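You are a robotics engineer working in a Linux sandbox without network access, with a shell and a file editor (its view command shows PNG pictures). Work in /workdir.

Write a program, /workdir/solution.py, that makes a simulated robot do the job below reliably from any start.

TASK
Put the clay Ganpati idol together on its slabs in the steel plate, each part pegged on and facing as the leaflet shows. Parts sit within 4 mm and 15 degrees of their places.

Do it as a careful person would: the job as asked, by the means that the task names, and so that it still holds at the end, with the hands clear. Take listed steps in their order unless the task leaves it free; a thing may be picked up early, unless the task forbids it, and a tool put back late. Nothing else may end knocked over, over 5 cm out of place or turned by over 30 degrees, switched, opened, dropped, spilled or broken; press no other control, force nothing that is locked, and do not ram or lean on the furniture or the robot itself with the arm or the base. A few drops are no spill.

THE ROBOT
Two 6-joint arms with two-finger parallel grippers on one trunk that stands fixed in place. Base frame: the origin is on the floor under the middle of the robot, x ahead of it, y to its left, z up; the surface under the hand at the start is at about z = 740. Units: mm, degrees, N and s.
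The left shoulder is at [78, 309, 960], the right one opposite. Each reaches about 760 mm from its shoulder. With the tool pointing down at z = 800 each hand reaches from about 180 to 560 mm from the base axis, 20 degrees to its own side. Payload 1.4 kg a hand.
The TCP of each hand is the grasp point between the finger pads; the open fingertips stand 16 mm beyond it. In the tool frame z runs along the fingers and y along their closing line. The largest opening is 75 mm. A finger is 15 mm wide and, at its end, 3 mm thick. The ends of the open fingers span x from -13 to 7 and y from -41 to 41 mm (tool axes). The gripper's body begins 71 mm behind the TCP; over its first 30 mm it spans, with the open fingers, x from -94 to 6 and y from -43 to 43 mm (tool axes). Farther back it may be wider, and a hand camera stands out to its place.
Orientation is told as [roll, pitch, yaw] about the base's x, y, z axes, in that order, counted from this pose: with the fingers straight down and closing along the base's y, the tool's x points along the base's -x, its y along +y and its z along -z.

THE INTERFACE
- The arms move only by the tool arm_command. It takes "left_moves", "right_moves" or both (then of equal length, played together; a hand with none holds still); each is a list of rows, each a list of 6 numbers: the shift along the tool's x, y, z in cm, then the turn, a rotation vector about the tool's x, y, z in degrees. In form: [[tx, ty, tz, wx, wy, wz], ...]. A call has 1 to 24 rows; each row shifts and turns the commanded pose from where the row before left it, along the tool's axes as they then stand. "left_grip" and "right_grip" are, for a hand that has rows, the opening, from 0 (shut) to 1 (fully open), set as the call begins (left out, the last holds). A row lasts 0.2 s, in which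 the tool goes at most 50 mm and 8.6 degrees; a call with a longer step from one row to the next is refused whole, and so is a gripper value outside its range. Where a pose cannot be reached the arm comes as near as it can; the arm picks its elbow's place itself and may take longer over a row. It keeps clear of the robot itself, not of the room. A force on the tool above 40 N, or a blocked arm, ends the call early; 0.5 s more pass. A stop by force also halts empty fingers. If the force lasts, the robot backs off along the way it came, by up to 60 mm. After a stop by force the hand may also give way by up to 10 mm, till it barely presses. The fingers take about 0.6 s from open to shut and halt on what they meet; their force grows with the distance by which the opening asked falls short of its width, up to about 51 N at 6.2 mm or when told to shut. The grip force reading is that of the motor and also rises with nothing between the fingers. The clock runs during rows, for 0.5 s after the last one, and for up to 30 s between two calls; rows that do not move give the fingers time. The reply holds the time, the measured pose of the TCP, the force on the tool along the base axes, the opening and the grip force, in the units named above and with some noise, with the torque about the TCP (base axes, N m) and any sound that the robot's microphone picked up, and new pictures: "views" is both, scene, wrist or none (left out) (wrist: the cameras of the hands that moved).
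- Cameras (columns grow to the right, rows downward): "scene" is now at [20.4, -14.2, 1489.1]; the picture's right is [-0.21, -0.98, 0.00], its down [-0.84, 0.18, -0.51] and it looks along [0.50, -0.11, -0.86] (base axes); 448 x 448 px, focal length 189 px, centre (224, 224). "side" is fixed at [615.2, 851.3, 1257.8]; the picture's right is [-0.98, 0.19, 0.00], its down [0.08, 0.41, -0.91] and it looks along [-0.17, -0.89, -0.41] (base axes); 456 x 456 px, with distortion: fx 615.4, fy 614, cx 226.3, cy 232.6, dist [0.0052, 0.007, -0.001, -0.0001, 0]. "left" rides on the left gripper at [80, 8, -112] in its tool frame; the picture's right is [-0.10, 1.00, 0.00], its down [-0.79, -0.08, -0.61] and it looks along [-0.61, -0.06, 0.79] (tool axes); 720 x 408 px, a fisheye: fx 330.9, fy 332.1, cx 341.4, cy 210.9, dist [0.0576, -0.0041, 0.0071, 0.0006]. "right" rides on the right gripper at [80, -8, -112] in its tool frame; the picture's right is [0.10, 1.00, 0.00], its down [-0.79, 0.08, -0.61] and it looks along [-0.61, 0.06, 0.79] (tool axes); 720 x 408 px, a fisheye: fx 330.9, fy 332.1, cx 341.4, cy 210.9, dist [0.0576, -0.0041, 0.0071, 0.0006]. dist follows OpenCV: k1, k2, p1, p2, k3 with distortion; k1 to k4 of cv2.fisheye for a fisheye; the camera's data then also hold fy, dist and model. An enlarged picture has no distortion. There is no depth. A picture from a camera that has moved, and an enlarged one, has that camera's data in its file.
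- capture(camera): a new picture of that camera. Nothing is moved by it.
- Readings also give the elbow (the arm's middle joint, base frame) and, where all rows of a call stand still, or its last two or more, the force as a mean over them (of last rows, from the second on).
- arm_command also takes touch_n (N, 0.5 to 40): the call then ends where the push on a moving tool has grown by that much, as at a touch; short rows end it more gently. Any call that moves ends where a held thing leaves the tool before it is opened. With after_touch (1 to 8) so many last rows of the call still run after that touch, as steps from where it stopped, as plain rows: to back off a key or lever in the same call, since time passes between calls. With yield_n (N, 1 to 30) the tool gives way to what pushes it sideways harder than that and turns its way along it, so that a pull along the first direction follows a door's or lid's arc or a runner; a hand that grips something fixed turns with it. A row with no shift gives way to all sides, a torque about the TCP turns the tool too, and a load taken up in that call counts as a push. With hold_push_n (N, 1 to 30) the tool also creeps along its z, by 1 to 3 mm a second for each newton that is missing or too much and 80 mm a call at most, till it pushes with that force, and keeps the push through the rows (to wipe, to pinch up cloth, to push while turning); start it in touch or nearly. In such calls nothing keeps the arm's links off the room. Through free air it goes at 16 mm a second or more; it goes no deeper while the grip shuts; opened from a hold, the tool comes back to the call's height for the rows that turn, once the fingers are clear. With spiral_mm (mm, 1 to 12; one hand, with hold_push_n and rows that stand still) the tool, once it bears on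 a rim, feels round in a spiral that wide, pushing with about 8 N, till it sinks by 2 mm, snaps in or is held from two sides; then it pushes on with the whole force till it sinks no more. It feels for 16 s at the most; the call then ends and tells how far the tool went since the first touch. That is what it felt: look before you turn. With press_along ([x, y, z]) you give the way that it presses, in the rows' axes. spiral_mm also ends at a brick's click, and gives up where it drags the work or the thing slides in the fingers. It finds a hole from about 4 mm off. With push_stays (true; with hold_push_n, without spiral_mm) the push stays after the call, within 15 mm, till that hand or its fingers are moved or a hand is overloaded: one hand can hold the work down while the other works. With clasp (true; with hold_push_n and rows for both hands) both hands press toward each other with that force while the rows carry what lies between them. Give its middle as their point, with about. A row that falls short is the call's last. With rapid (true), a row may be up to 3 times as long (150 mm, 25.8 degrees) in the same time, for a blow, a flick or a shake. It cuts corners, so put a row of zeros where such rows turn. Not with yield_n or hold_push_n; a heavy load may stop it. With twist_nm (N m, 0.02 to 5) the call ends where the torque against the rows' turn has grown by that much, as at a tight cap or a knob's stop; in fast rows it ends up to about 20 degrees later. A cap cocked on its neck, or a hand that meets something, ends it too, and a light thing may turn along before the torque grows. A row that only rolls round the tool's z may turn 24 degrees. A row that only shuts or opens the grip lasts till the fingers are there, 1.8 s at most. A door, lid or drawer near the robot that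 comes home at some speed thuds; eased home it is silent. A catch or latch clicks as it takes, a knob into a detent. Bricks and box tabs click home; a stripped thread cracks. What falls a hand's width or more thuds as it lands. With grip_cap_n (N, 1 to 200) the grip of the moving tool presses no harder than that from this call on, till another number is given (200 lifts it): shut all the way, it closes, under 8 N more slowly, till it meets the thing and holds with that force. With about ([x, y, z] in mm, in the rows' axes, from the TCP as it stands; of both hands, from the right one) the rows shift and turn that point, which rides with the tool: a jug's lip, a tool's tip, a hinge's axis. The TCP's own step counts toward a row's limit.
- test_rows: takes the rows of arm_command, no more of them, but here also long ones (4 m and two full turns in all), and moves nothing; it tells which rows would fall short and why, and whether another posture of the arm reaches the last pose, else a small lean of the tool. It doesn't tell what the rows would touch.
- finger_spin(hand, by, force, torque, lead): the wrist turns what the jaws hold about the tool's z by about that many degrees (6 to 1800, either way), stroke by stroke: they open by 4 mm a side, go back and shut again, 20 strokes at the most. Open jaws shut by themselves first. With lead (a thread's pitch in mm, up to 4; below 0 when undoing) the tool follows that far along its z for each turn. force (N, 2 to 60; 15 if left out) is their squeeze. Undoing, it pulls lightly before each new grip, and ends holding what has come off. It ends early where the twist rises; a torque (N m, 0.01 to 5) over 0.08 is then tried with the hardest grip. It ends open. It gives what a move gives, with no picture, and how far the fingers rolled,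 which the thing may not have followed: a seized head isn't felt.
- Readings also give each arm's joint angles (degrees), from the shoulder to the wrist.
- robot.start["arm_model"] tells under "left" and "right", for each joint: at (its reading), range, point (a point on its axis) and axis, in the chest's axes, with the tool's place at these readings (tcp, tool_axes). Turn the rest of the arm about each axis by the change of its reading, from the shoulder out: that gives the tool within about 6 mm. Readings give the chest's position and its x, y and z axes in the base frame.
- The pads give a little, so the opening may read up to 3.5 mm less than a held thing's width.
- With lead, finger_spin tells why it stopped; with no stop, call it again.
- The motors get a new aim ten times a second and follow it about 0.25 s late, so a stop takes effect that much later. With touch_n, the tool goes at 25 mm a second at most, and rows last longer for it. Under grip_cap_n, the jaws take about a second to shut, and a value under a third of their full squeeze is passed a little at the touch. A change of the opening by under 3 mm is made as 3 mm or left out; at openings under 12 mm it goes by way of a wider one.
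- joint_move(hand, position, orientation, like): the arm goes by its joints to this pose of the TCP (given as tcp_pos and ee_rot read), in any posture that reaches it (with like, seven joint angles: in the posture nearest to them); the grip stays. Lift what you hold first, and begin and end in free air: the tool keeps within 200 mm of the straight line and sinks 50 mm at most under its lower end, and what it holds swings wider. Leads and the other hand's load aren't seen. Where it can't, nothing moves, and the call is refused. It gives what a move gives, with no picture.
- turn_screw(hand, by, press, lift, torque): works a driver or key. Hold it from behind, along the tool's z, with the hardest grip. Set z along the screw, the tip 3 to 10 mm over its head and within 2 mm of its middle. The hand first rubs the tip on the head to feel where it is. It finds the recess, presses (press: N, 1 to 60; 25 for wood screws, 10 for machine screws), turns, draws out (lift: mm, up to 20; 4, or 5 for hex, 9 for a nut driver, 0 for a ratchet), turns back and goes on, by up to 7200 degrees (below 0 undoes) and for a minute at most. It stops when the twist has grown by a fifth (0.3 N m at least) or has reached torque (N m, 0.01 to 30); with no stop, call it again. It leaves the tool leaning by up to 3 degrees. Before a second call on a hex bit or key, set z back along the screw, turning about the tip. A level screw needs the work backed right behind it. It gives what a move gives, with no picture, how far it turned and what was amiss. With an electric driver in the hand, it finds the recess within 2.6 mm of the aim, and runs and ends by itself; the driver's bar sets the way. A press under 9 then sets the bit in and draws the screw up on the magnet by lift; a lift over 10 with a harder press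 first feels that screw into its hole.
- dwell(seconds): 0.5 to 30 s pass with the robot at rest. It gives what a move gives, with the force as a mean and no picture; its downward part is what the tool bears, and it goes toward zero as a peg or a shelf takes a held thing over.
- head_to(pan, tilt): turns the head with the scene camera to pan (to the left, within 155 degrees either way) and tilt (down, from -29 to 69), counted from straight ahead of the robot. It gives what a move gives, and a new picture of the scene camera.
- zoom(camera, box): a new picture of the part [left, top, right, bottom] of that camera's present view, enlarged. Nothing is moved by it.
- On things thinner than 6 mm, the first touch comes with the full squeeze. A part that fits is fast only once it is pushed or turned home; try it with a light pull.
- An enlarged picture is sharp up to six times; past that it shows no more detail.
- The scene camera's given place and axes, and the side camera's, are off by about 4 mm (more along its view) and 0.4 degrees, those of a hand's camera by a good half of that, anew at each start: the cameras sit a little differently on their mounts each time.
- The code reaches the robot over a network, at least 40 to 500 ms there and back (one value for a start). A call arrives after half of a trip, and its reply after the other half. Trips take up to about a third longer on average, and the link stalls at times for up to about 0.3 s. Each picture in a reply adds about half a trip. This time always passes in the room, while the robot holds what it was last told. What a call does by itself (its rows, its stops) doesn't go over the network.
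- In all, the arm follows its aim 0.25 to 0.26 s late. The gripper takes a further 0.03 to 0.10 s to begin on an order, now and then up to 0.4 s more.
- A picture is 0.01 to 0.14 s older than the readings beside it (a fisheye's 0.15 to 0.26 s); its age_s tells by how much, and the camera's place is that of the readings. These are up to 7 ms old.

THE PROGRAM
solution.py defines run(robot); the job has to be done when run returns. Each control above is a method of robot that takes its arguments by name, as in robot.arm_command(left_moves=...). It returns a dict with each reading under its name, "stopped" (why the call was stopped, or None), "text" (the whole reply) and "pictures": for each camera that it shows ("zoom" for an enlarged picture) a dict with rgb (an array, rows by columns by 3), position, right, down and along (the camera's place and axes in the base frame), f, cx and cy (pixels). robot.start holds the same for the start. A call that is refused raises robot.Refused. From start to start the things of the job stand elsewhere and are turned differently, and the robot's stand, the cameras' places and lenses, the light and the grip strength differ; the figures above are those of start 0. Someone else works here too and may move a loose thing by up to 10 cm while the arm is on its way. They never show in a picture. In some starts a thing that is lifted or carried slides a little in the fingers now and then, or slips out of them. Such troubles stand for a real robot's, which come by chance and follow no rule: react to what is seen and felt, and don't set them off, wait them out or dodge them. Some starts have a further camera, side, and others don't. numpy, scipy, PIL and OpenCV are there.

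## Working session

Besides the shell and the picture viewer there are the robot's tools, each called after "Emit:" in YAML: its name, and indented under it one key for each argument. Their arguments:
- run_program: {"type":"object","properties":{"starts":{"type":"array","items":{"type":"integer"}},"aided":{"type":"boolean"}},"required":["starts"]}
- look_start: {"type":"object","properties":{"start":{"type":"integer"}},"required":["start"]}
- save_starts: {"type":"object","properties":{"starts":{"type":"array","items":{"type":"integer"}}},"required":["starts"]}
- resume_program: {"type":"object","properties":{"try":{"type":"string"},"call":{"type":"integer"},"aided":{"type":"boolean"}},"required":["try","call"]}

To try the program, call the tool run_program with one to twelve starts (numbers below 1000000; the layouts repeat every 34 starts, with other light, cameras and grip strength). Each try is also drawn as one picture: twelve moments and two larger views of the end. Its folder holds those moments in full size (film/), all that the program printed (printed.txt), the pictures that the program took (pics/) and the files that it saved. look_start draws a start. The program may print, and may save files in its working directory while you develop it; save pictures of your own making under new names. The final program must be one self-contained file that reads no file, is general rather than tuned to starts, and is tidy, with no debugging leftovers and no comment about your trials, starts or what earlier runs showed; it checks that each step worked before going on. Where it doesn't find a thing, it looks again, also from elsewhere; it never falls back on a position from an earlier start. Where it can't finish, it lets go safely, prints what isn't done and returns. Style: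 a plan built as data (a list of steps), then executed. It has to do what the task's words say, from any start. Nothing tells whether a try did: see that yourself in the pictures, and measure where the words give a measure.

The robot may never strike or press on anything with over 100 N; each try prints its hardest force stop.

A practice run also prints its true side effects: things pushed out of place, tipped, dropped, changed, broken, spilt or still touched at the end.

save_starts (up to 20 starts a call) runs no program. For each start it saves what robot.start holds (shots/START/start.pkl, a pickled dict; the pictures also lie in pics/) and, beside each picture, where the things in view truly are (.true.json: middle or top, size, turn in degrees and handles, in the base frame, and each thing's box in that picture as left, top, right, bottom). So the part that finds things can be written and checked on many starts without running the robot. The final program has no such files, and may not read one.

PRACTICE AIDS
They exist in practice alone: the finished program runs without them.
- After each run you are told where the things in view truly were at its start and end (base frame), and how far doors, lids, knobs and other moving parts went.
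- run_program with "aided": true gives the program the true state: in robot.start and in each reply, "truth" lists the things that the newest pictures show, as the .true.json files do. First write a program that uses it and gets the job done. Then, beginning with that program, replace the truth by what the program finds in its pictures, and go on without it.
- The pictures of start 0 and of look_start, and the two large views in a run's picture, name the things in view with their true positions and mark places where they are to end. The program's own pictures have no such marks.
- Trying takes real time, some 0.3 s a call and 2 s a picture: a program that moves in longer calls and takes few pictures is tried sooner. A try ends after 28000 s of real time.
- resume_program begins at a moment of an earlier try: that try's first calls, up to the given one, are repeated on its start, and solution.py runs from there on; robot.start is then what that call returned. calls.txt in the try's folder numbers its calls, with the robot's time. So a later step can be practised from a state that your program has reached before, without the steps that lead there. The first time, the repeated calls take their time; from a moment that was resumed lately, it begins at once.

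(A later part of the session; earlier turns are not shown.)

```bash
cd /workdir; cat src/72_looking.py src/70_moving.py
```

```text
# ======================================================================== finding out where things are

NEIGHBOURHOOD = 95.0


def is_gone(share, length):
    """Whether so little of an outline is borne out that the thing can't be there."""
    return share < 0.25 and length > 40


class Scout:
    """Keeps the room up to date with the cameras."""

    def __init__(self, rig):
        self.rig, self.robot, self.scene_error, self.inspected = rig, rig.robot, np.eye(4), []

    @property
    def room(self):
        return self.rig.room

    def overview(self, pan=-10, tilt=58):
        """The table as the scene camera shows it with the empty arms out of the way."""
        for arm in self.rig.arms:
            self.rig.step_aside(arm)
        whole = View.of(self.robot.head_to(pan=pan, tilt=tilt)['pictures']['scene'])
        uv = whole.project([(x, y, TABLE) for x in range(180, 860, 20) for y in range(-760, 560, 20)])
        tiles, side = [], 75
        for top in np.arange(uv[:, 1].min(), uv[:, 1].max() - 12, 62):
            u = uv[(uv[:, 1] >= top) & (uv[:, 1] < top + side), 0]
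            for left in np.linspace(u.min(), u.max() - side, int(np.ceil((np.ptp(u) - side) / 64)) + 1):
                corner = np.clip([left, top], 0, len(whole.rgb) - side).astype(int)
                reply = self.robot.zoom(camera='scene', box=[*corner.tolist(), *(corner + side).tolist()])
                tiles.append(View.of(reply['pictures']['zoom']))
        plan = mosaic(tiles, whole, (150, -800), (930, 620))
        plan.T = self.scene_error @ plan.T
        return plan

    def locate_slabs(self):
        """An overview that shows the slabs, and their pose."""
        for pan, tilt in ((-10, 58), (-22, 52), (2, 62)):
            plan = self.overview(pan, tilt)
            base = find_base(plan)
            if base is not None:
                error = pose(p=(base[:3, 3] - plan.eye) * (TABLE - base[2, 3]) / (base[2, 3] - plan.eye[2]))
                return plan, base, error
        raise Trouble('the slabs are not to be seen')

    def survey(self):
        """Finds the slabs, the furniture and the parts roughly, from above."""
        plan, base, error = self.locate_slabs()
        self.scene_error, plan.T, base = error @ self.scene_error, error @ plan.T, error @ base
        self.rig.room, self.rig.doubt = Room(base, *find_furniture(plan, base)), 18
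        self.guess(plan, False)

    def guess(self, plan, in_plate):
        """Puts what an overview shows in the place of earlier guesses, as far as it explains the clay there."""
        def shows(piece, known):
            region = silhouette(piece, plan)
            return not region.any() or unexplained(plan, known)[region].mean() > 0.3

        room, earlier = self.room, self.room.loose
        room.loose = [piece for piece in earlier if piece.sure and shows(piece, [])]
        room.loose += recognise(plan, self.missing(), room.pieces(), room.levels,
                                lambda at: room.on_table(at) and (in_plate or not room.in_plate(at)))
        room.loose += [piece for piece in earlier if piece not in room.loose and shows(piece, room.pieces())]
        keep('plan', plan, room)  # dev

    def missing(self):
        """The kinds of the parts that are neither seated, nor held, nor surely found."""
        kinds = [step.kind for step in PLAN if step.name not in self.room.seated]
        for piece in [arm.load for arm in self.rig.arms if arm.load] + [piece for piece in self.room.loose if piece.sure]:
            if piece.kind in kinds:
                kinds.remove(piece.kind)
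        return kinds

    def calibrate(self):
        """Learns the arms' errors from the pegs of the bare slabs, seen in many postures."""
        rig, base, sightings = self.rig, self.room.base, []
        for arm in rig.arms:
            visited, seen = [arm.q], 0
            while seen < 10 and len(visited) < 20:
                rig.visit(arm, rig.vantages(arm, apply(base, BASE_PEGS), (200, 400), (25, 88),
                                            lambda ways, q: -cdist(q, visited).min(1) / 20))
                visited.append(arm.q)
                view = arm.look(base[:3, 3] + 25 * Z, 130)
                match = match_base_pegs(view, base, 50)
                if match:
                    sightings.append(Sighting(view, arm.posture, *match))
                    seen += 1
            rig.step_aside(arm)
        models = {arm.hand: arm.model for arm in rig.arms}
        misses = calibrate(sightings, models, base)[1] if sightings else []
        sightings = [sighting for sighting, miss in zip(sightings, misses) if miss < 2.5]
        if min(sum(sighting.view.hand == hand for sighting in sightings) for hand in HANDS) < 5:
            raise Trouble('the pegs on the slabs do not show well enough')
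        found, misses = calibrate(sightings, models, base)
        log('calibrated', misses, (found - base)[:3, 3])  # dev
        self.room.move(found @ inv(base))
        self.scene_error, rig.doubt = found @ inv(base) @ self.scene_error, 0

    def take_vantage(self, arm, centre, pieces, earlier, ranges=(220, 340), elevations=(20, 85)):
        """Brings a camera to see a place or the pieces there from another side than earlier pictures did."""
        def dislike(ways, _):
            return 8 * np.maximum(ways @ sides.T - 0.4, 0).max(1, initial=0) + 3 * (ways[:, 2] - 0.75) ** 2

        sides = np.reshape([unit(view.eye - centre) for view in earlier], (-1, 3))
        points = centre + 15 * np.r_[bearing(np.arange(0, 360, 90), 0), [Z]]
        if norm((arm.other.tool[:3, 3] - centre)[:2]) < 260:
            self.rig.step_aside(arm.other)
        self.rig.visit(arm, self.rig.vantages(arm, points, ranges, elevations, dislike, pieces))

    def inspect(self, centre, pieces=()):
        """Looks at a place closely and brings the loose parts there up to date; gives those, and the pictures."""
        def near(at, radius=0.0):
            return (norm((at - centre)[:2]) < NEIGHBOURHOOD + 0.3 * radius and room.on_table(at)
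                    and all(view.shows(view.project(at), 0.5 * radius * view.scale(at)) for view in views))

        arm = min((arm for arm in self.rig.arms if not arm.load), key=lambda arm: norm(centre - SHOULDER[arm.hand]))
        room, views = self.room, []
        for _ in range(2):
            self.take_vantage(arm, centre, pieces, views)
            views.append(arm.look(centre, 135))
        if room.in_plate(centre):
            self.fit_idol([view.facing(centre, 135, 2) for view in views], centre, 8)
        expected = [piece for piece in room.loose if piece in pieces or near(piece.centre, piece.radius)]
        found = [piece for piece in sorted(expected, key=lambda piece: -piece.share) if self.confirm(piece, views)]
        unseated = [step.kind for step in PLAN if step.name not in room.seated]
        for view in views:
            for piece in recognise(view.facing(centre, 135, 1.6), unseated, room.pieces(), room.levels, near):
                expected.append(piece)
                room.loose.append(piece)
                if self.confirm(piece, views):
                    found.append(piece)
                    alike = [other for other in room.loose if other.sure and other.kind is piece.kind]
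                    for other in alike if len(alike) > unseated.count(piece.kind) else []:
                        other.sure = other in found
        for piece in expected:
            if piece not in found and not self.is_bare(piece, views):
                room.loose.append(piece)
        self.inspected.append(centre)
        return found, views

    def is_bare(self, piece, views):
        """Whether pictures show a piece's place, and no clay there but that of other parts."""
        known, clay = self.room.pieces(), []
        for view in close_ups(piece, views):
            points, normals = piece.rim(view.eye, [*known, *view.hidden_by], 2, view)
            if len(points):
                clay += list(sample(unexplained(view, known), view.project(points - 3 * normals)[None])[0])
        under_others = any(other.distance(piece.centre[None])[0] < 5 for other in known)
        return np.mean(clay) < 0.2 if len(clay) > piece.radius else under_others

    def confirm(self, piece, views):
        """Makes sure of a loose piece from close pictures, or strikes it off."""
        known = self.room.pieces(piece)
        seen = tested([piece], close_ups(piece, views), known)[0] if piece.sure else piece
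        if not piece.sure or seen.share < piece.share - 0.12:
            seen = identify(piece, views, known, self.room.levels)
        log('seen', piece.kind.shape.__name__, piece.sure, round(seen.share, 2), seen.centre - piece.centre)  # dev
        keep('confirm', seen, views, known)  # dev
        piece.sure = seen.share > 0.62
        if piece.sure:
            piece.T, piece.share = seen.T, seen.share
        else:
            self.room.loose.remove(piece)
        return piece.sure

    def find(self, kind, seat):
        """The loose part of a kind that lies nearest to a seat, as close pictures have just shown it, and those."""
        looked = []
        for search in (list, self.look_over, lambda: self.unseen_places(looked[:1])):
            places, before = search(), len(looked)
            while True:
                likely = sorted((piece for piece in self.room.loose if piece.kind is kind
                                 and all(norm(piece.centre - centre) > 25 for centre in looked[before:])),
                                key=lambda piece: norm(piece.centre - seat) - 300 * piece.sure)[:1]
                if not likely and not places:
                    break
                centre = likely[0].centre if likely else places.pop(0)
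                looked += [centre] * len(likely)
                with contextlib.suppress(OutOfReach):
                    found, views = self.inspect(centre, likely)
                    for piece in found:
                        if piece.kind is kind and (piece in likely or norm(piece.centre - centre) < 25):
                            return piece, views
        raise Lost('it is nowhere to be seen')

    def look_over(self):
        """Renews the guesses from a new overview; gives their places."""
        self.guess(self.overview(), True)
        return [piece.centre for piece in sorted(self.room.loose, key=lambda piece: piece.share) if not piece.sure]

    def unseen_places(self, last_seen):
        """Places all over the table: first those round where a part was last seen, or else on the boards."""
        room = self.room
        places = np.array([(room.base[0, 3] + ahead, y, BOARD)
                           for ahead in range(-190, 280, 115) for y in range(-690, 500, 115)])
        places = places[room.on_table(places)]
        if last_seen:
            return list(places[np.argsort(norm(places - last_seen[0]))])
        ranks = np.min([np.maximum(board.distance(places), 0) for board in room.levels], 0)
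        ranks += 300 * room.in_plate(places) + 300 * (cdist(places, [*self.inspected, Z]).min(1) < 50)
        return list(places[np.argsort(ranks)])

    def fit_idol(self, views, pivot, reach, doubted=(), holder=None):
        """Fits the seated parts and a holder's load to pictures, in the first one's reckoning; gives their shares."""
        room, idol = self.room, loosely(np.eye(4), pivot, (0.4, 0.4, 0.7), reach / 3)
        things = {}
        for name, piece in room.seated.items():
            play = (0, 0) if name == 'slabs' else ((2, 2, 6), 1.2) if name in doubted else ((0.8, 0.8, 2), 0.4)
            things[name] = piece.solid, (*idol, *loosely(piece.T, apply(piece.T, piece.kind.hole), *play))
        if holder:
            things['load'] = holder.load.solid, (holder.tool, *loosely(holder.load.T, (0, 0, 4), (2, 4, 2), (2, 1, 2)))
        shots = [Shot(view, () if view is views[0] else loosely(view.T, pivot, 0.4, reach / 2), things, room.loose)
                 for view in views]
        for shot in shots if reach > 4 else []:
            slide([shot], shot.camera[1] if shot is not shots[0] else idol[1], reach)
        fit(shots, (3, 2.5, 2, 1.3, 0.9, 0.9))
        log('fitted', 'idol', idol[1].x, 'cam', *(shot.camera[1].x[3:] for shot in shots[1:]),  # dev
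            *((name, things[name][1][-2].x) for name in (['load'] if holder else [*doubted][-1:])))  # dev
        keep('observe', shots)  # dev
        for name, piece in room.seated.items():
            piece.T = end_of(things[name][1])
        if holder:
            holder.load.T = inv(holder.tool) @ end_of(things['load'][1])
        return {name: agreement(shots, name) for name in things}

    def review(self, doubted, may_have_moved=True):
        """Looks at the idol from several sides; gives the shares of its parts."""
        room = self.room
        centre, views = apply(room.base, (0, 0, 60)), []
        for arm in self.rig.arms:
            for _ in range(0 if arm.load else 3 if arm.other.load else 2):
                self.take_vantage(arm, centre, list(room.seated.values()), views, (260, 380), (12, 60))
                views.append(arm.look(centre, 135, 2))
        shares = self.fit_idol(views, centre, 8, doubted)
        if may_have_moved and shares['slabs'][0] < 0.35:
            _, base, error = self.locate_slabs()
            room.move_idol(error @ base)
            return self.review(doubted, False)
        room.level()
        return shares
# ======================================================================== moving both arms about the room

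OVERHEAD = TABLE + 75
OPEN = 75.0


def lowest(tools, load=None):
    """The height of the lowest point of a hand and its load."""
    balls = np.r_[finger_balls(OPEN, False), wrist_balls(False)]
    if load:
        balls = np.r_[balls, carried(load.T, balls_round(load.solid, 6))]
    return (tools[..., 2, :3] @ balls[:, :3].T - balls[:, 3]).min(-1) + tools[..., 2, 3]


class Rig:
    """Both arms and their ways through the room. doubt is by how much the room and the hands may yet be off."""

    def __init__(self, robot):
        self.robot, self.arms, self.doubt = robot, [Arm(robot, hand) for hand in HANDS], 0
        self.arms[0].other, self.arms[1].other = self.arms[::-1]
        self.room = Room(pose(p=(470, 0, TABLE)), [], [Box.standing((650, 0), (1000, 3000), 0, TABLE + 175)])

    def obstacles(self, arm):
        return [Padded(thing, self.doubt) for thing in self.room.obstacles() + arm.other.obstacles()]

    def way(self, arm, goal):
        """The corners of a way to joint angles. Only near its ends may it come low or close to things."""
        def free(q):
            links = arm.model.links(q)
            same, margin = arm.solve(links[6])
            apart = links[6][:, None, :3, 3] - tools[:, :3, 3]
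            near_end = norm((q[:, None] - ends) * EFFORT).min(1) < 6
            good = (norm(same - q) < 1) & (near_end | (margin > least_margin) & arm.allowed(q))
            good &= norm((links[4][:, :3, 3] - SHOULDER[arm.hand])[:, :2]) > 90
            good &= lowest(links[6], arm.load) > np.minimum((lows + 0.6 * norm(apart[..., :2])).min(1), OVERHEAD)
            if arm.load:
                good &= near_end | self.room.on_table(links[6][:, :3, 3])
            need, doubtful = np.minimum((gaps + 0.15 * norm(apart)).min(1), 9), np.flatnonzero(good)
            for fine in (False, True):
                doubtful = doubtful[arm.leeway(q[doubtful], arm.gap, obstacles, fine, arm.load) < need[doubtful]]
            good[doubtful] = False
            return good

        obstacles, ends = self.obstacles(arm), np.array([arm.q, goal])
        tools = arm.model.tool(ends)
        gaps, lows = arm.leeway(ends, arm.gap, obstacles, True, arm.load) - 0.3, lowest(tools, arm.load) - 3
        least_margin = min(2.5, arm.solve(tools)[1].min() - 0.2)
        raised = [arm.solve(np.array([shifted(backed(tool, back), up * Z) for back, up in
                                      ((0, 50), (50, 0), (0, 140), (50, 50), (110, 60), (50, 140))])) for tool in tools]
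        return find_path(*ends, free, [q[margin > 3] for q, margin in raised])

    def travel(self, arm, goal, opening=None, right_of_way=True):
        """Takes an arm to joint angles, with its fingers no wider on the way than they are to be there."""
        if opening is not None and opening < arm.gap - 2:
            arm.wait(1, grip=opening)
        for _ in range(4):
            arm.recover_aim()
            corners = self.way(arm, goal)
            if corners is None:
                if not (right_of_way and self.step_aside(arm.other)):
                    break
                continue
            try:
                for start, end in zip(corners, corners[1:]):
                    arm.follow(joint_line(start, end), 30 if arm.load else 42)
            except OutOfReach:
                continue
            if opening is not None and opening > arm.gap + 2:
                arm.wait(1, grip=opening)
            return
        arm.barred = np.r_[arm.barred, [goal]]
        raise OutOfReach(f'the {arm.hand} arm finds no way')

    def step_aside(self, arm):
        """Parks an arm if it is empty and not parked yet; tells whether it did."""
        if arm.load or abs(arm.q[0]) > 90:
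            return False
        self.travel(arm, PARKED * [SIDE[arm.hand], 1, 1, 1, 1, 1], right_of_way=False)
        return True

    def stand_off(self, arm, tool, piece, gap):
        """How far behind a pose the fingers are clear of the piece that they hold there, as far as there is room."""
        deepest = apply(inv(tool) @ piece.T, piece.solid.points)[:, 2].min()
        backs = np.linspace(STAND_OFF, max(30 - deepest, STAND_OFF), 5)
        q, margin = arm.solve(backed(tool, backs[1:]))
        good = (margin > 2) & arm.allowed(q) & (arm.leeway(q, gap, self.room.obstacles(piece)) > 2)
        return backs[np.argmin(np.r_[good, False])]

    def approach(self, arm, tool, away, opening=None):
        """Brings a tool to a shift away from a pose, with the other arm out of the way from there on."""
        q = arm.solve(np.array([shifted(tool, away), tool, backed(tool, STAND_OFF)]))[0]
        if arm.leeway(q, OPEN, arm.other.obstacles(), False, arm.load).min() < ROOMY - 1:
            self.step_aside(arm.other)
        self.travel(arm, q[0], opening)

    def vantages(self, arm, points, ranges, elevations, dislike, unseen=(), keep_off=(), floor=OVERHEAD):
        """Joint angles from which an arm's camera has points in sight, the best first. Unseen pieces hide nothing."""
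        count = 8000
        ways = bearing(RANDOM.uniform(0, 360, count), RANDOM.uniform(*elevations, count))
        distances = RANDOM.uniform(*ranges, count)
        eyes = points.mean(0) + ways * distances[:, None]
        axes = frame(-ways, RANDOM.normal(size=ways.shape)) @ rot(X, -RANDOM.uniform(10, 18, count))
        tools = pose(axes, eyes) @ inv(arm.model.mount)
        q, margin = arm.solve(tools)
        costs = dislike(ways, q) + distances / 100 + norm((q - arm.q) * EFFORT) / 80
        good = np.flatnonzero(margin > 4)
        good = good[lowest(tools[good]) > floor]
        good = good[np.argsort(costs[good])[:500]]
        good = good[arm.allowed(q[good]) & (arm.leeway(q[good], OPEN, [*self.obstacles(arm), *keep_off], False) > 8)][:150]
        sights = points[:, None] + (eyes[good, None] - points)[:, :, None] * np.geomspace(0.03, 0.9, 20)[:, None]
        hiding = [*self.room.furniture, *self.room.pieces(*unseen), *arm.other.obstacles()[:4], *keep_off]
        hidden = clearance(hiding, np.pad(sights, [(0, 0)] * 3 + [(0, 1)]), 2) < 0.5
        return q[good[np.argsort(costs[good] + 8 * hidden.mean(1))]]

    def visit(self, arm, postures):
        """Takes an arm to the first of some postures that it can get to, and lets it come to rest."""
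        for q in postures[:4]:
            try:
                self.travel(arm, q, OPEN)
            except OutOfReach:
                continue
            arm.settle()
            return
        raise OutOfReach(f'the {arm.hand} camera cannot get there')
```

```bash
cd /workdir; cat src/52_room.py src/54_grasps.py
```

```text
# ======================================================================== keeping clear of things

ROOMY = 16.0
EFFORT = np.array([1.2, 1.2, 1, 0.6, 0.5, 0.3])
UPPER_ARM = np.linspace([0, 0, 60, 50], [0, 0, 264, 50], 5)
FOREARM = np.linspace([20, 0, 50, 45], [245, 0, 60, 45], 6)
WRIST_MOTORS = np.array([[-44, 0, -215, 42], [-95, 0, -195, 45.0]])
TABLE_TOP = Box.standing((600, 0), (1200, 3000), 0, TABLE)
WALL = Box(pose(p=(500, -950, 1000)), np.array([1000, 200, 1000]))


def robot_body(p):
    """What the robot keeps its hands out of: its trunk, its shoulders and its head."""
    p = mirror(p, Y)
    return union(block(p, (0, 0, 551), (163, 430, 302)), limb(p, (60, 300, 700, 50), (60, 300, 900, 50)),
                 block(p, (0, 0, 1200), (110, 150, 400)))


@dataclass(eq=False)
class Balls:
    """An obstacle made of balls (x, y, z, radius)."""
    balls: np.ndarray

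    def __post_init__(self):
        self.centre = self.balls[:, :3].mean(0)
        self.radius = (norm(self.balls[:, :3] - self.centre) + self.balls[:, 3]).max()

    def distance(self, points):
        return (cdist(points, self.balls[:, :3]) - self.balls[:, 3]).min(1)


class Padded:
    """An obstacle with a margin round it."""

    def __init__(self, thing, margin):
        self.thing, self.margin, self.centre, self.radius = thing, margin, thing.centre, thing.radius + margin

    def distance(self, points):
        return self.thing.distance(points) - self.margin


def thinned(points, count):
    return points[np.random.default_rng(0).permutation(len(points))[:count]]


@functools.cache
def balls_round(solid, slack, growth=0.0):
    """A few balls that cover a solid. They stand out by slack, and by more with the distance from its origin."""
    cells = thinned(np.argwhere(solid.grid < -0.4), 60000)
    centres, depth = solid.low + cells * solid.step, -solid.grid[tuple(cells.T)]
    ridge = depth > ndimage.maximum_filter(-solid.grid, 3)[tuple(cells.T)] - 0.7 * solid.step
    balls = thinned(np.c_[centres, depth + slack + growth * norm(centres)][ridge], 2000)
    skin = thinned(solid.points, 6000)
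    covers = np.array([norm(skin - ball[:3]) < ball[3] for ball in balls])
    gains, left, chosen = covers.sum(1), np.ones(len(skin), bool), []
    while gains.max() > 2:
        chosen.append(gains.argmax())
        gains -= covers[:, left & covers[chosen[-1]]].sum(1)
        left &= ~covers[chosen[-1]]
    return balls[chosen]


def carried(T, balls):
    centres = balls[..., :3] @ np.swapaxes(T[..., :3, :3], -1, -2) + T[..., None, :3, 3]
    return np.concatenate([centres, np.broadcast_to(balls[..., 3:], (*centres.shape[:-1], 1))], -1)


def finger_balls(gap, fine=True):
    """The fingers in the tool's axes, for one opening or for many."""
    finger = balls_round(FINGER.solid, 0.4 if fine else 5, 0.05) + np.multiply.outer(gap, [[0, 0.5, 0, 0]])
    return np.concatenate([finger, finger * [1, -1, 1, 1]], -2)


def wrist_balls(fine=True):
    return np.r_[balls_round(WRIST.solid, 3 if fine else 10), WRIST_MOTORS]


def link_balls(links):
    return np.concatenate([carried(links[1], UPPER_ARM), carried(links[2], FOREARM)], -2)


def hand_bodies(tool, gap):
    finger = pose(p=(0, gap / 2, 0))
    return [Body(WRIST.solid, tool), Body(FINGER.solid, tool @ finger),
            Body(FINGER.solid, tool @ np.diag([1.0, -1, 1, 1]) @ finger)]


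def clearance(obstacles, balls, most=ROOMY):
    """The least gap between obstacles and each set of balls (..., n, 4), up to a most."""
    centres, radii = np.ascontiguousarray(balls[..., :3]).reshape(-1, 3), balls[..., 3].ravel()
    gaps = np.full(len(radii), float(most))
    low, high = (centres - radii[:, None]).min(0, initial=1e4), (centres + radii[:, None]).max(0, initial=-1e4)
    for obstacle in obstacles:
        if norm(np.clip(obstacle.centre, low, high) - obstacle.centre) < obstacle.radius + most:
            near = np.flatnonzero(norm(centres - obstacle.centre) - radii < obstacle.radius + most)
            gaps[near] = np.minimum(gaps[near], obstacle.distance(centres[near]) - radii[near])
    return gaps.reshape(balls.shape[:-1]).min(-1)


class Room:
    """What is known of the things on the table."""

    def __init__(self, base, boards, furniture):
        self.boards, self.furniture, self.loose, self.seated = boards, furniture, [], {'slabs': Piece(SLABS, base)}

    @property
    def base(self):
        return self.seated['slabs'].T

    @property
    def levels(self):
        """What a part may lie on."""
        return self.boards + [Box(self.base @ pose(p=(0, y, 0)), np.array(half))
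                              for y, half in ((-5, (98, 83, 15)), (7.4, (83, 58, 27)))]

    @property
    def rim(self):
        """The steel plate's rim."""
        return Balls(carried(self.base, np.c_[141 * bearing(np.arange(0, 360, 4), 0) + 7 * Z, np.full(90, 10)]))

    def pieces(self, *without):
        return [piece for piece in (*self.seated.values(), *self.loose) if piece not in without]

    def obstacles(self, *without):
        """The ground counts as a little lower than it is, since a fingertip may touch it."""
        ground = [Box(shifted(box.T, -1.5 * Z), box.half) for box in (TABLE_TOP, *self.boards)]
        return [WALL, self.rim, *ground, *self.furniture,
                *(piece if piece.sure or piece.radius > 35 else Balls(np.array([[*piece.centre, piece.radius + 2]]))
                  for piece in self.pieces(*without))]

    def on_table(self, points):
        """Whether a part may lie at points."""
        ahead = points[..., 0] - self.base[0, 3]
        return (ahead > -240) & (ahead < 360) & (abs(points[..., 1] + 100) < 680) & (self.furniture[-1].distance(points) > -10)

    def in_plate(self, points, margin=0.0):
        return norm((points - self.base[:3, 3])[..., :2]) < 150 + margin

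    def move(self, by):
        for thing in (*self.boards, *self.furniture, *self.pieces()):
            thing.T = by @ thing.T

    def move_idol(self, base):
        by = base @ inv(self.base)
        for piece in self.seated.values():
            piece.T = by @ piece.T

    def level(self):
        """Sets the idol back onto the table; an arm's reckoning has it a little off."""
        self.move_idol(pose(frame(Z, self.base[:3, 0]), (*self.base[:2, 3], TABLE)))

    def seat(self, step):
        """Where a part belongs: on its peg as that stands, square to the slabs unless its own peg is square."""
        bearer = self.seated[step.on].T if step.on in self.seated else self.seat(STEPS[step.on])
        axes = (bearer if step.kind is TRUNK else self.base)[:3, :3] @ rot(Z, step.yaw)
        return pose(axes, apply(bearer, step.peg) - axes @ step.kind.hole)

    def place(self, step):
        """Where the leaflet has a part, counted from the slabs."""
        bearer = self.place(STEPS[step.on]) if step.on in STEPS else self.base
        axes = self.base[:3, :3] @ rot(Z, step.yaw)
        return pose(axes, apply(bearer, step.peg) - axes @ step.kind.hole)

    def astray(self, step, piece):
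        """By how many mm a part, or what it is to bear, is off the step's place, and by how many degrees."""
        place = self.place(step)
        turns = alike_poses(step.kind, piece.T, 2)
        T = turns[norm(rotvec((turns @ inv(place))[:, :3, :3])).argmin()]
        points = np.array([step.kind.solid.centre, *(other.peg + other.kind.solid.centre * (other.kind is TRUNK)
                                                     for other in PLAN if other.on == step.name)])
        turned = angle(T[:3, 2], place[:3, 2]) if step.kind.alike == ROUND else norm(rotvec((T @ inv(place))[:3, :3]))
        return norm(apply(T, points) - apply(place, points)).max(), turned

    def way_out(self, piece):
        """The way in which to lift a loose part: up, unless it hangs on its peg."""
        for step in PLAN:
            seat, hole = self.seat(step), piece.kind.hole
            if step.kind is piece.kind and norm(apply(piece.T, hole) - apply(seat, hole)) < step.length:
                return -seat[:3, :3] @ step.kind.way_in
        return Z

    def free_spots(self, piece, keep_off):
        """Level places on the table or a board with room for a part and a hand, well spread."""
        grid = np.stack(np.meshgrid(np.arange(-150, 100, 12) + self.base[0, 3], np.arange(-600, 400, 12), TABLE), -1)
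        spots, radius = grid.reshape(-1, 3), min(piece.radius, 45)
        levels = level_at(self.boards, spots[:, None] + (radius + 6) * bearing(np.arange(0, 360, 45), 0))
        spots = np.c_[spots[:, :2], levels[:, 0]][np.ptp(levels, axis=1) == 0]
        spots = spots[~self.in_plate(spots, 10 + radius)]
        probes = np.c_[spots + 10 * Z, np.full(len(spots), radius)][:, None]
        gaps = clearance([*self.furniture, *self.pieces(piece), *keep_off], probes, 45) - abs(spots[:, 1] + 50) / 100
        chosen = []
        while len(chosen) < 14 and gaps.max(initial=0) > 12:
            chosen.append(spots[gaps.argmax()])
            gaps[norm(spots - chosen[-1]) < 60] = 0
        return np.reshape(chosen, (-1, 3))


def joint_line(a, b):
    return np.linspace(a, b, int(norm((b - a) * EFFORT) / 1.6) + 2)[1:]


def find_path(start, goal, free, hints, tries=250):
    """The corners of a way through free joint angles, found by two trees that grow toward each other."""
    def grow(tree, target):
        branch = min(tree, key=lambda branch: norm(branch[-1] - target))
        line = joint_line(branch[-1], target)
        reached = np.argmin(np.r_[free(line), False])
        if reached == len(line) or reached > 4:
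            tree.append([*branch, line[-1] if reached == len(line) else line[reached - 3]])
        return reached == len(line)

    trees = [[[start]], [[goal]]]
    if grow(trees[0], goal):
        return [start, goal]
    for tree, targets in zip(trees, hints):
        for target in targets:
            grow(tree, target)
    for k in range(tries):
        mine, other = trees[k % 2], trees[1 - k % 2]
        if k > 1:
            grow(mine, np.clip(start + RANDOM.random() * (goal - start) + RANDOM.normal(0, 12 + k / 5, 6), *LIMITS.T))
        if grow(other, mine[-1][-1]):
            corners = trees[0][-1] + trees[1][-1][-2::-1]
            path = [start]
            while len(corners) > 1:
                corners = corners[next(n for n in range(len(corners) - 1, 0, -1)
                                       if n == 1 or free(joint_line(corners[0], corners[n])).all()):]
                path.append(corners[0])
            return path
    return None

# ======================================================================== ways to hold a part

STAND_OFF = 50.0
TO_TAKE, TO_LEAVE = 12.0, 7.0
ON_THE_PAD = np.array([[1, 0, 1], [1, 0, 7], [1, 0, 11], [1, 0, 13.5], [5, 0, 12]])
FINGER_CORNERS = np.array([[7, 2, 16, 0], [-4, 2, 16, 0], [7, 22, -55, 0], [-47, 13, -29, 0], [-90, 20, -55, 0.0]])
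WRIST_CORES = np.array([[-80, 30, -74, 14], [-80, -30, -74, 14], [-8, 30, -74, 14], [-8, -30, -74, 14], [88, 0, -122, 16],
                        *WRIST_MOTORS])


@functools.cache
def pinches(kind):
    """Pairs of spots on a part's skin that flat pads can squeeze, with the line of each squeeze and its cost."""
    solid = kind.solid
    random = np.random.default_rng(0)
    starts, normals = np.split(random.choice(np.c_[solid.points, solid.normals], 16000), 2, 1)
    lines = normals + random.normal(0, 0.1, normals.shape)
    lines[abs(lines[:, 2]) < 0.12, 2] = 0
    lines = unit(lines)
    ends = starts - 2 * lines
    for _ in range(24):
        ends += solid.distance(ends)[:, None] * lines
    across = bearing(*np.meshgrid(np.arange(0, 180, 6), np.arange(-75, 76, 15))).reshape(-1, 3)
    upper = starts[starts[:, 2] > starts[:, 2].min() + 5]
    extremes = np.array([upper[[(upper @ line).argmax(), (upper @ line).argmin()]] for line in across])
    skews = np.r_[angle(normals, lines) + angle(solid.slope(ends), -lines), 1.5 * angle(extremes[:, 0] - extremes[:, 1], across)]
    spots, lines = np.r_[np.stack([starts, ends], 1), extremes][skews < 28], np.r_[lines, across][skews < 28]
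    skews = skews[skews < 28]
    middles, widths = spots.mean(1), np.einsum('ij,ij->i', spots[:, 0] - spots[:, 1], lines)
    ring = 2.2 * bearing(np.arange(0, 360, 45), 0) @ np.swapaxes(frame(lines, [1, 0.3, 0.2]), 1, 2)
    sharp = solid.distance(spots[:, :, None] + ring[:, None]).max(2)
    weight = solid.low + np.argwhere(solid.grid < 0).mean(0) * solid.step
    lever = abs(np.einsum('ij,ij->i', kind.hole - middles, np.cross(lines, kind.way_in)))
    costs = ((skews / 12) ** 2 + (norm(np.cross(weight - middles, lines)) / (6 + solid.radius / 3)) ** 2
             + (lever / 14) ** 2 + 2 * np.minimum(sharp.max(1), 1) ** 2 + 5 * (widths < 6.5) * (kind is not EAR))
    good = (widths > 4) & (widths < 63) & (sharp.min(1) < 1)
    return spots[good], lines[good], widths[good], costs[good]


def spread_pinches(kind, up, worst):
    """The best pinch of each neighbourhood; those come first that are level as the part lies or as it will stand."""
    spots, lines, widths, costs = pinches(kind)
    turns, middles = rot(Z, np.arange(kind.alike) * 360 / kind.alike), spots.mean(1)
    ranks = np.where(costs < worst, costs + np.minimum(12 * abs(lines @ np.c_[Z, up]).min(1), 2.5), np.inf)
    while np.isfinite(ranks.min()):
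        k = ranks.argmin()
        yield spots[k], lines[k], widths[k], costs[k]
        for R in turns:
            near = norm(middles - R @ middles[k]) < 2 + kind.solid.radius / (4 if abs(lines[k, 2]) > 0.8 or kind is HALO else 8)
            ranks[near & (abs(lines @ R @ lines[k]) > 0.96)] = np.inf


def grasps_of(kind, up, far):
    """Poses of a part in the tool's axes in which the fingers can take it, with the width and the cost of each.

    up is the way up in the part's axes as it lies. For a part that lies far off, they are the ones at a long slant."""
    swing, flip = (a.ravel() for a in np.meshgrid(np.r_[-62:-39:2, 40:63:2] if far else np.arange(0, 360, 12), [0, 180]))
    in_tool = pose((rot(Z, flip) @ rot(Y, swing))[:, None], ON_THE_PAD[2:] if far else ON_THE_PAD).reshape(-1, 4, 4)
    skin, found = thinned(kind.solid.points, 2500), []
    for spots, line, width, cost in spread_pinches(kind, up, 30 if far else 10):
        if far and abs(line @ up) > 0.4:
            continue
        to_pinch = inv(pose(frame(line, -up if abs(line @ up) < 0.9 else up[[1, 2, 0]])[:, [1, 2, 0]], spots.mean(0)))
        points, (x, _, z) = apply(to_pinch, skin), apply(in_tool @ to_pinch, spots).T
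        fits = ((x < 5.5) & (z < 14.5) & (z - x < 18)).all(0)
        edges = (z.max(0) / 10) ** 4 + (np.maximum(x.max(0), 0) / 4.4) ** 4
        fits &= WRIST.solid.distance(apply(in_tool, points[:150])).min(1) > 9
        points = apply(in_tool, points[abs(points[:, 1]) > width / 2 - 1][:300])
        for spare, least in ((3, 0.5), (TO_TAKE, 2.5)):
            fits &= FINGER.solid.distance(mirror(points, Y) - Y * (width + spare) / 2).min(1, initial=9) > least
        found += [(G @ to_pinch, width, cost + edge) for G, edge in zip(in_tool[fits], edges[fits])]
    return found


def alike_poses(kind, T, most=ROUND):
    """The poses (alike, ..., 4, 4) in which a part looks as it does at T."""
    count = min(kind.alike, most)
    return np.array([T @ pose(rot(Z, 360 * k / count)) for k in range(count)])


def backed(tools, distance):
    return tools @ pose(p=-np.multiply.outer(distance, Z))


def crowding(gaps):
    """What it costs to come so near to something with the fingers."""
    return np.where(gaps > 0.3, 9 / (np.clip(gaps, 0, 8) + 1) - 1, np.inf)


class Visits:
    """What it costs an arm to take or leave a part with its tool at each pose of a table; a column's rows are choices.

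    The empty hand comes or goes along its fingers, opened by spare; the loaded one by lift. Costs are first told by
    reach and posture alone; check() adds what the nearness of obstacles costs, which may be undercut by grace."""

    def __init__(self, arm, tools, widths, costs, spare, lift, obstacles, grace=0.0):
        self.arm, self.tools, self.spare, self.lift, self.obstacles = arm, tools, spare, lift, obstacles
        self.widths, self.grace = np.broadcast_to(widths, tools.shape[:2]), grace
        self.cost, self.checked = np.full(tools.shape[:2], np.inf), np.zeros(tools.shape[:2], bool)
        near = (norm(tools[..., :3, 3] - SHOULDER[arm.hand]) < 780) & (tools[..., 2, 3] - 100 * tools[..., 2, 2] > TABLE)
        for cells in np.array_split(np.argwhere(near), 1 + near.sum() // 4000):
            T = tools[tuple(cells.T)]
            q, margin = arm.solve(np.array([T, shifted(T, lift), backed(T, STAND_OFF)]))
            cells, T, elbow, margin = (a[margin.min(0) > 2.5 - grace] for a in (cells, T, q[0, :, 2], margin.min(0)))
            corners = FINGER_CORNERS + np.multiply.outer(self.widths[tuple(cells.T)] + spare, [[0, 0.5, 0, 0]])
            clear = np.min([clearance(obstacles, carried(T, balls), 1)
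                            for balls in (corners, corners * [1, -1, 1, 1], WRIST_CORES)], 0) > 0.9 - grace
            posture = 9 / np.maximum(margin, 1) + (angle(T[:, :3, 2], -Z) / 60) ** 2 + 3 * T[:, 2, 1] ** 2
            self.cost[tuple(cells.T)] = np.where(clear, posture + (np.maximum(70 - elbow, 0) / 20) ** 2, np.inf)
        self.cost += costs

    def check(self, rows, columns):
        new = ~self.checked[rows, columns] & np.isfinite(self.cost[rows, columns])
        self.checked[rows, columns] = True
        rows, columns = rows[new], columns[new]
        for spare, back, lift in ((1, 0, 0), (0, 0, 0), (1, 18, 0), (0, 0, 0.4), (1, STAND_OFF, 0), (0, 0, 1)):
            q = self.arm.solve(shifted(backed(self.tools[rows, columns], back), lift * self.lift))[0]
            gaps = self.arm.leeway(q, self.widths[rows, columns] + spare * self.spare, self.obstacles)
            self.cost[rows, columns] += np.where(self.arm.allowed(q), crowding(gaps + self.grace) / 4, np.inf)
            clear = np.isfinite(self.cost[rows, columns])
            rows, columns = rows[clear], columns[clear]

    def best(self, column):
        return self.tools[self.cost[:, column].argmin(), column]


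def cheapest(visits, count=1, costs=0.0):
    """The columns that cost least for all visits together, and their costs."""
    for _ in range(40):
        total = costs + sum(visit.cost.min(0) for visit in visits)
        order = np.argsort(total)[:np.isfinite(total).sum()]
        known = np.all([visit.checked[visit.cost[:, order].argmin(0), order] for visit in visits], 0)
        if known[:count].all():
            break
        for visit in visits:
            rows = np.argsort(visit.cost[:, order[~known][:32]], 0)[:1 + 32 // (~known).sum()]
            visit.check(rows.ravel(), np.resize(order[~known][:32], rows.size))
    return order[known][:count], total[order[known][:count]]


def varied(visits, grasps, costs, count):
    """The cheapest of the grasps for a visit, leaving out those that are much like a cheaper one; and their costs."""
    costs, chosen, totals = costs.copy(), [], []
    places = inv(grasps)[:, :3, 3]
    while len(chosen) < count and len((batch := cheapest([visits], 30, costs))[0]):
        for k, total in zip(*batch):
            if np.isfinite(costs[k]):
                chosen, totals = chosen + [k], totals + [total]
                costs[(np.einsum('ijk,jk', grasps[:, :3, :3], grasps[k, :3, :3]) > 2.9) & (norm(places - places[k]) < 10)] = np.inf
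    return np.array(chosen, int), np.array(totals)
```

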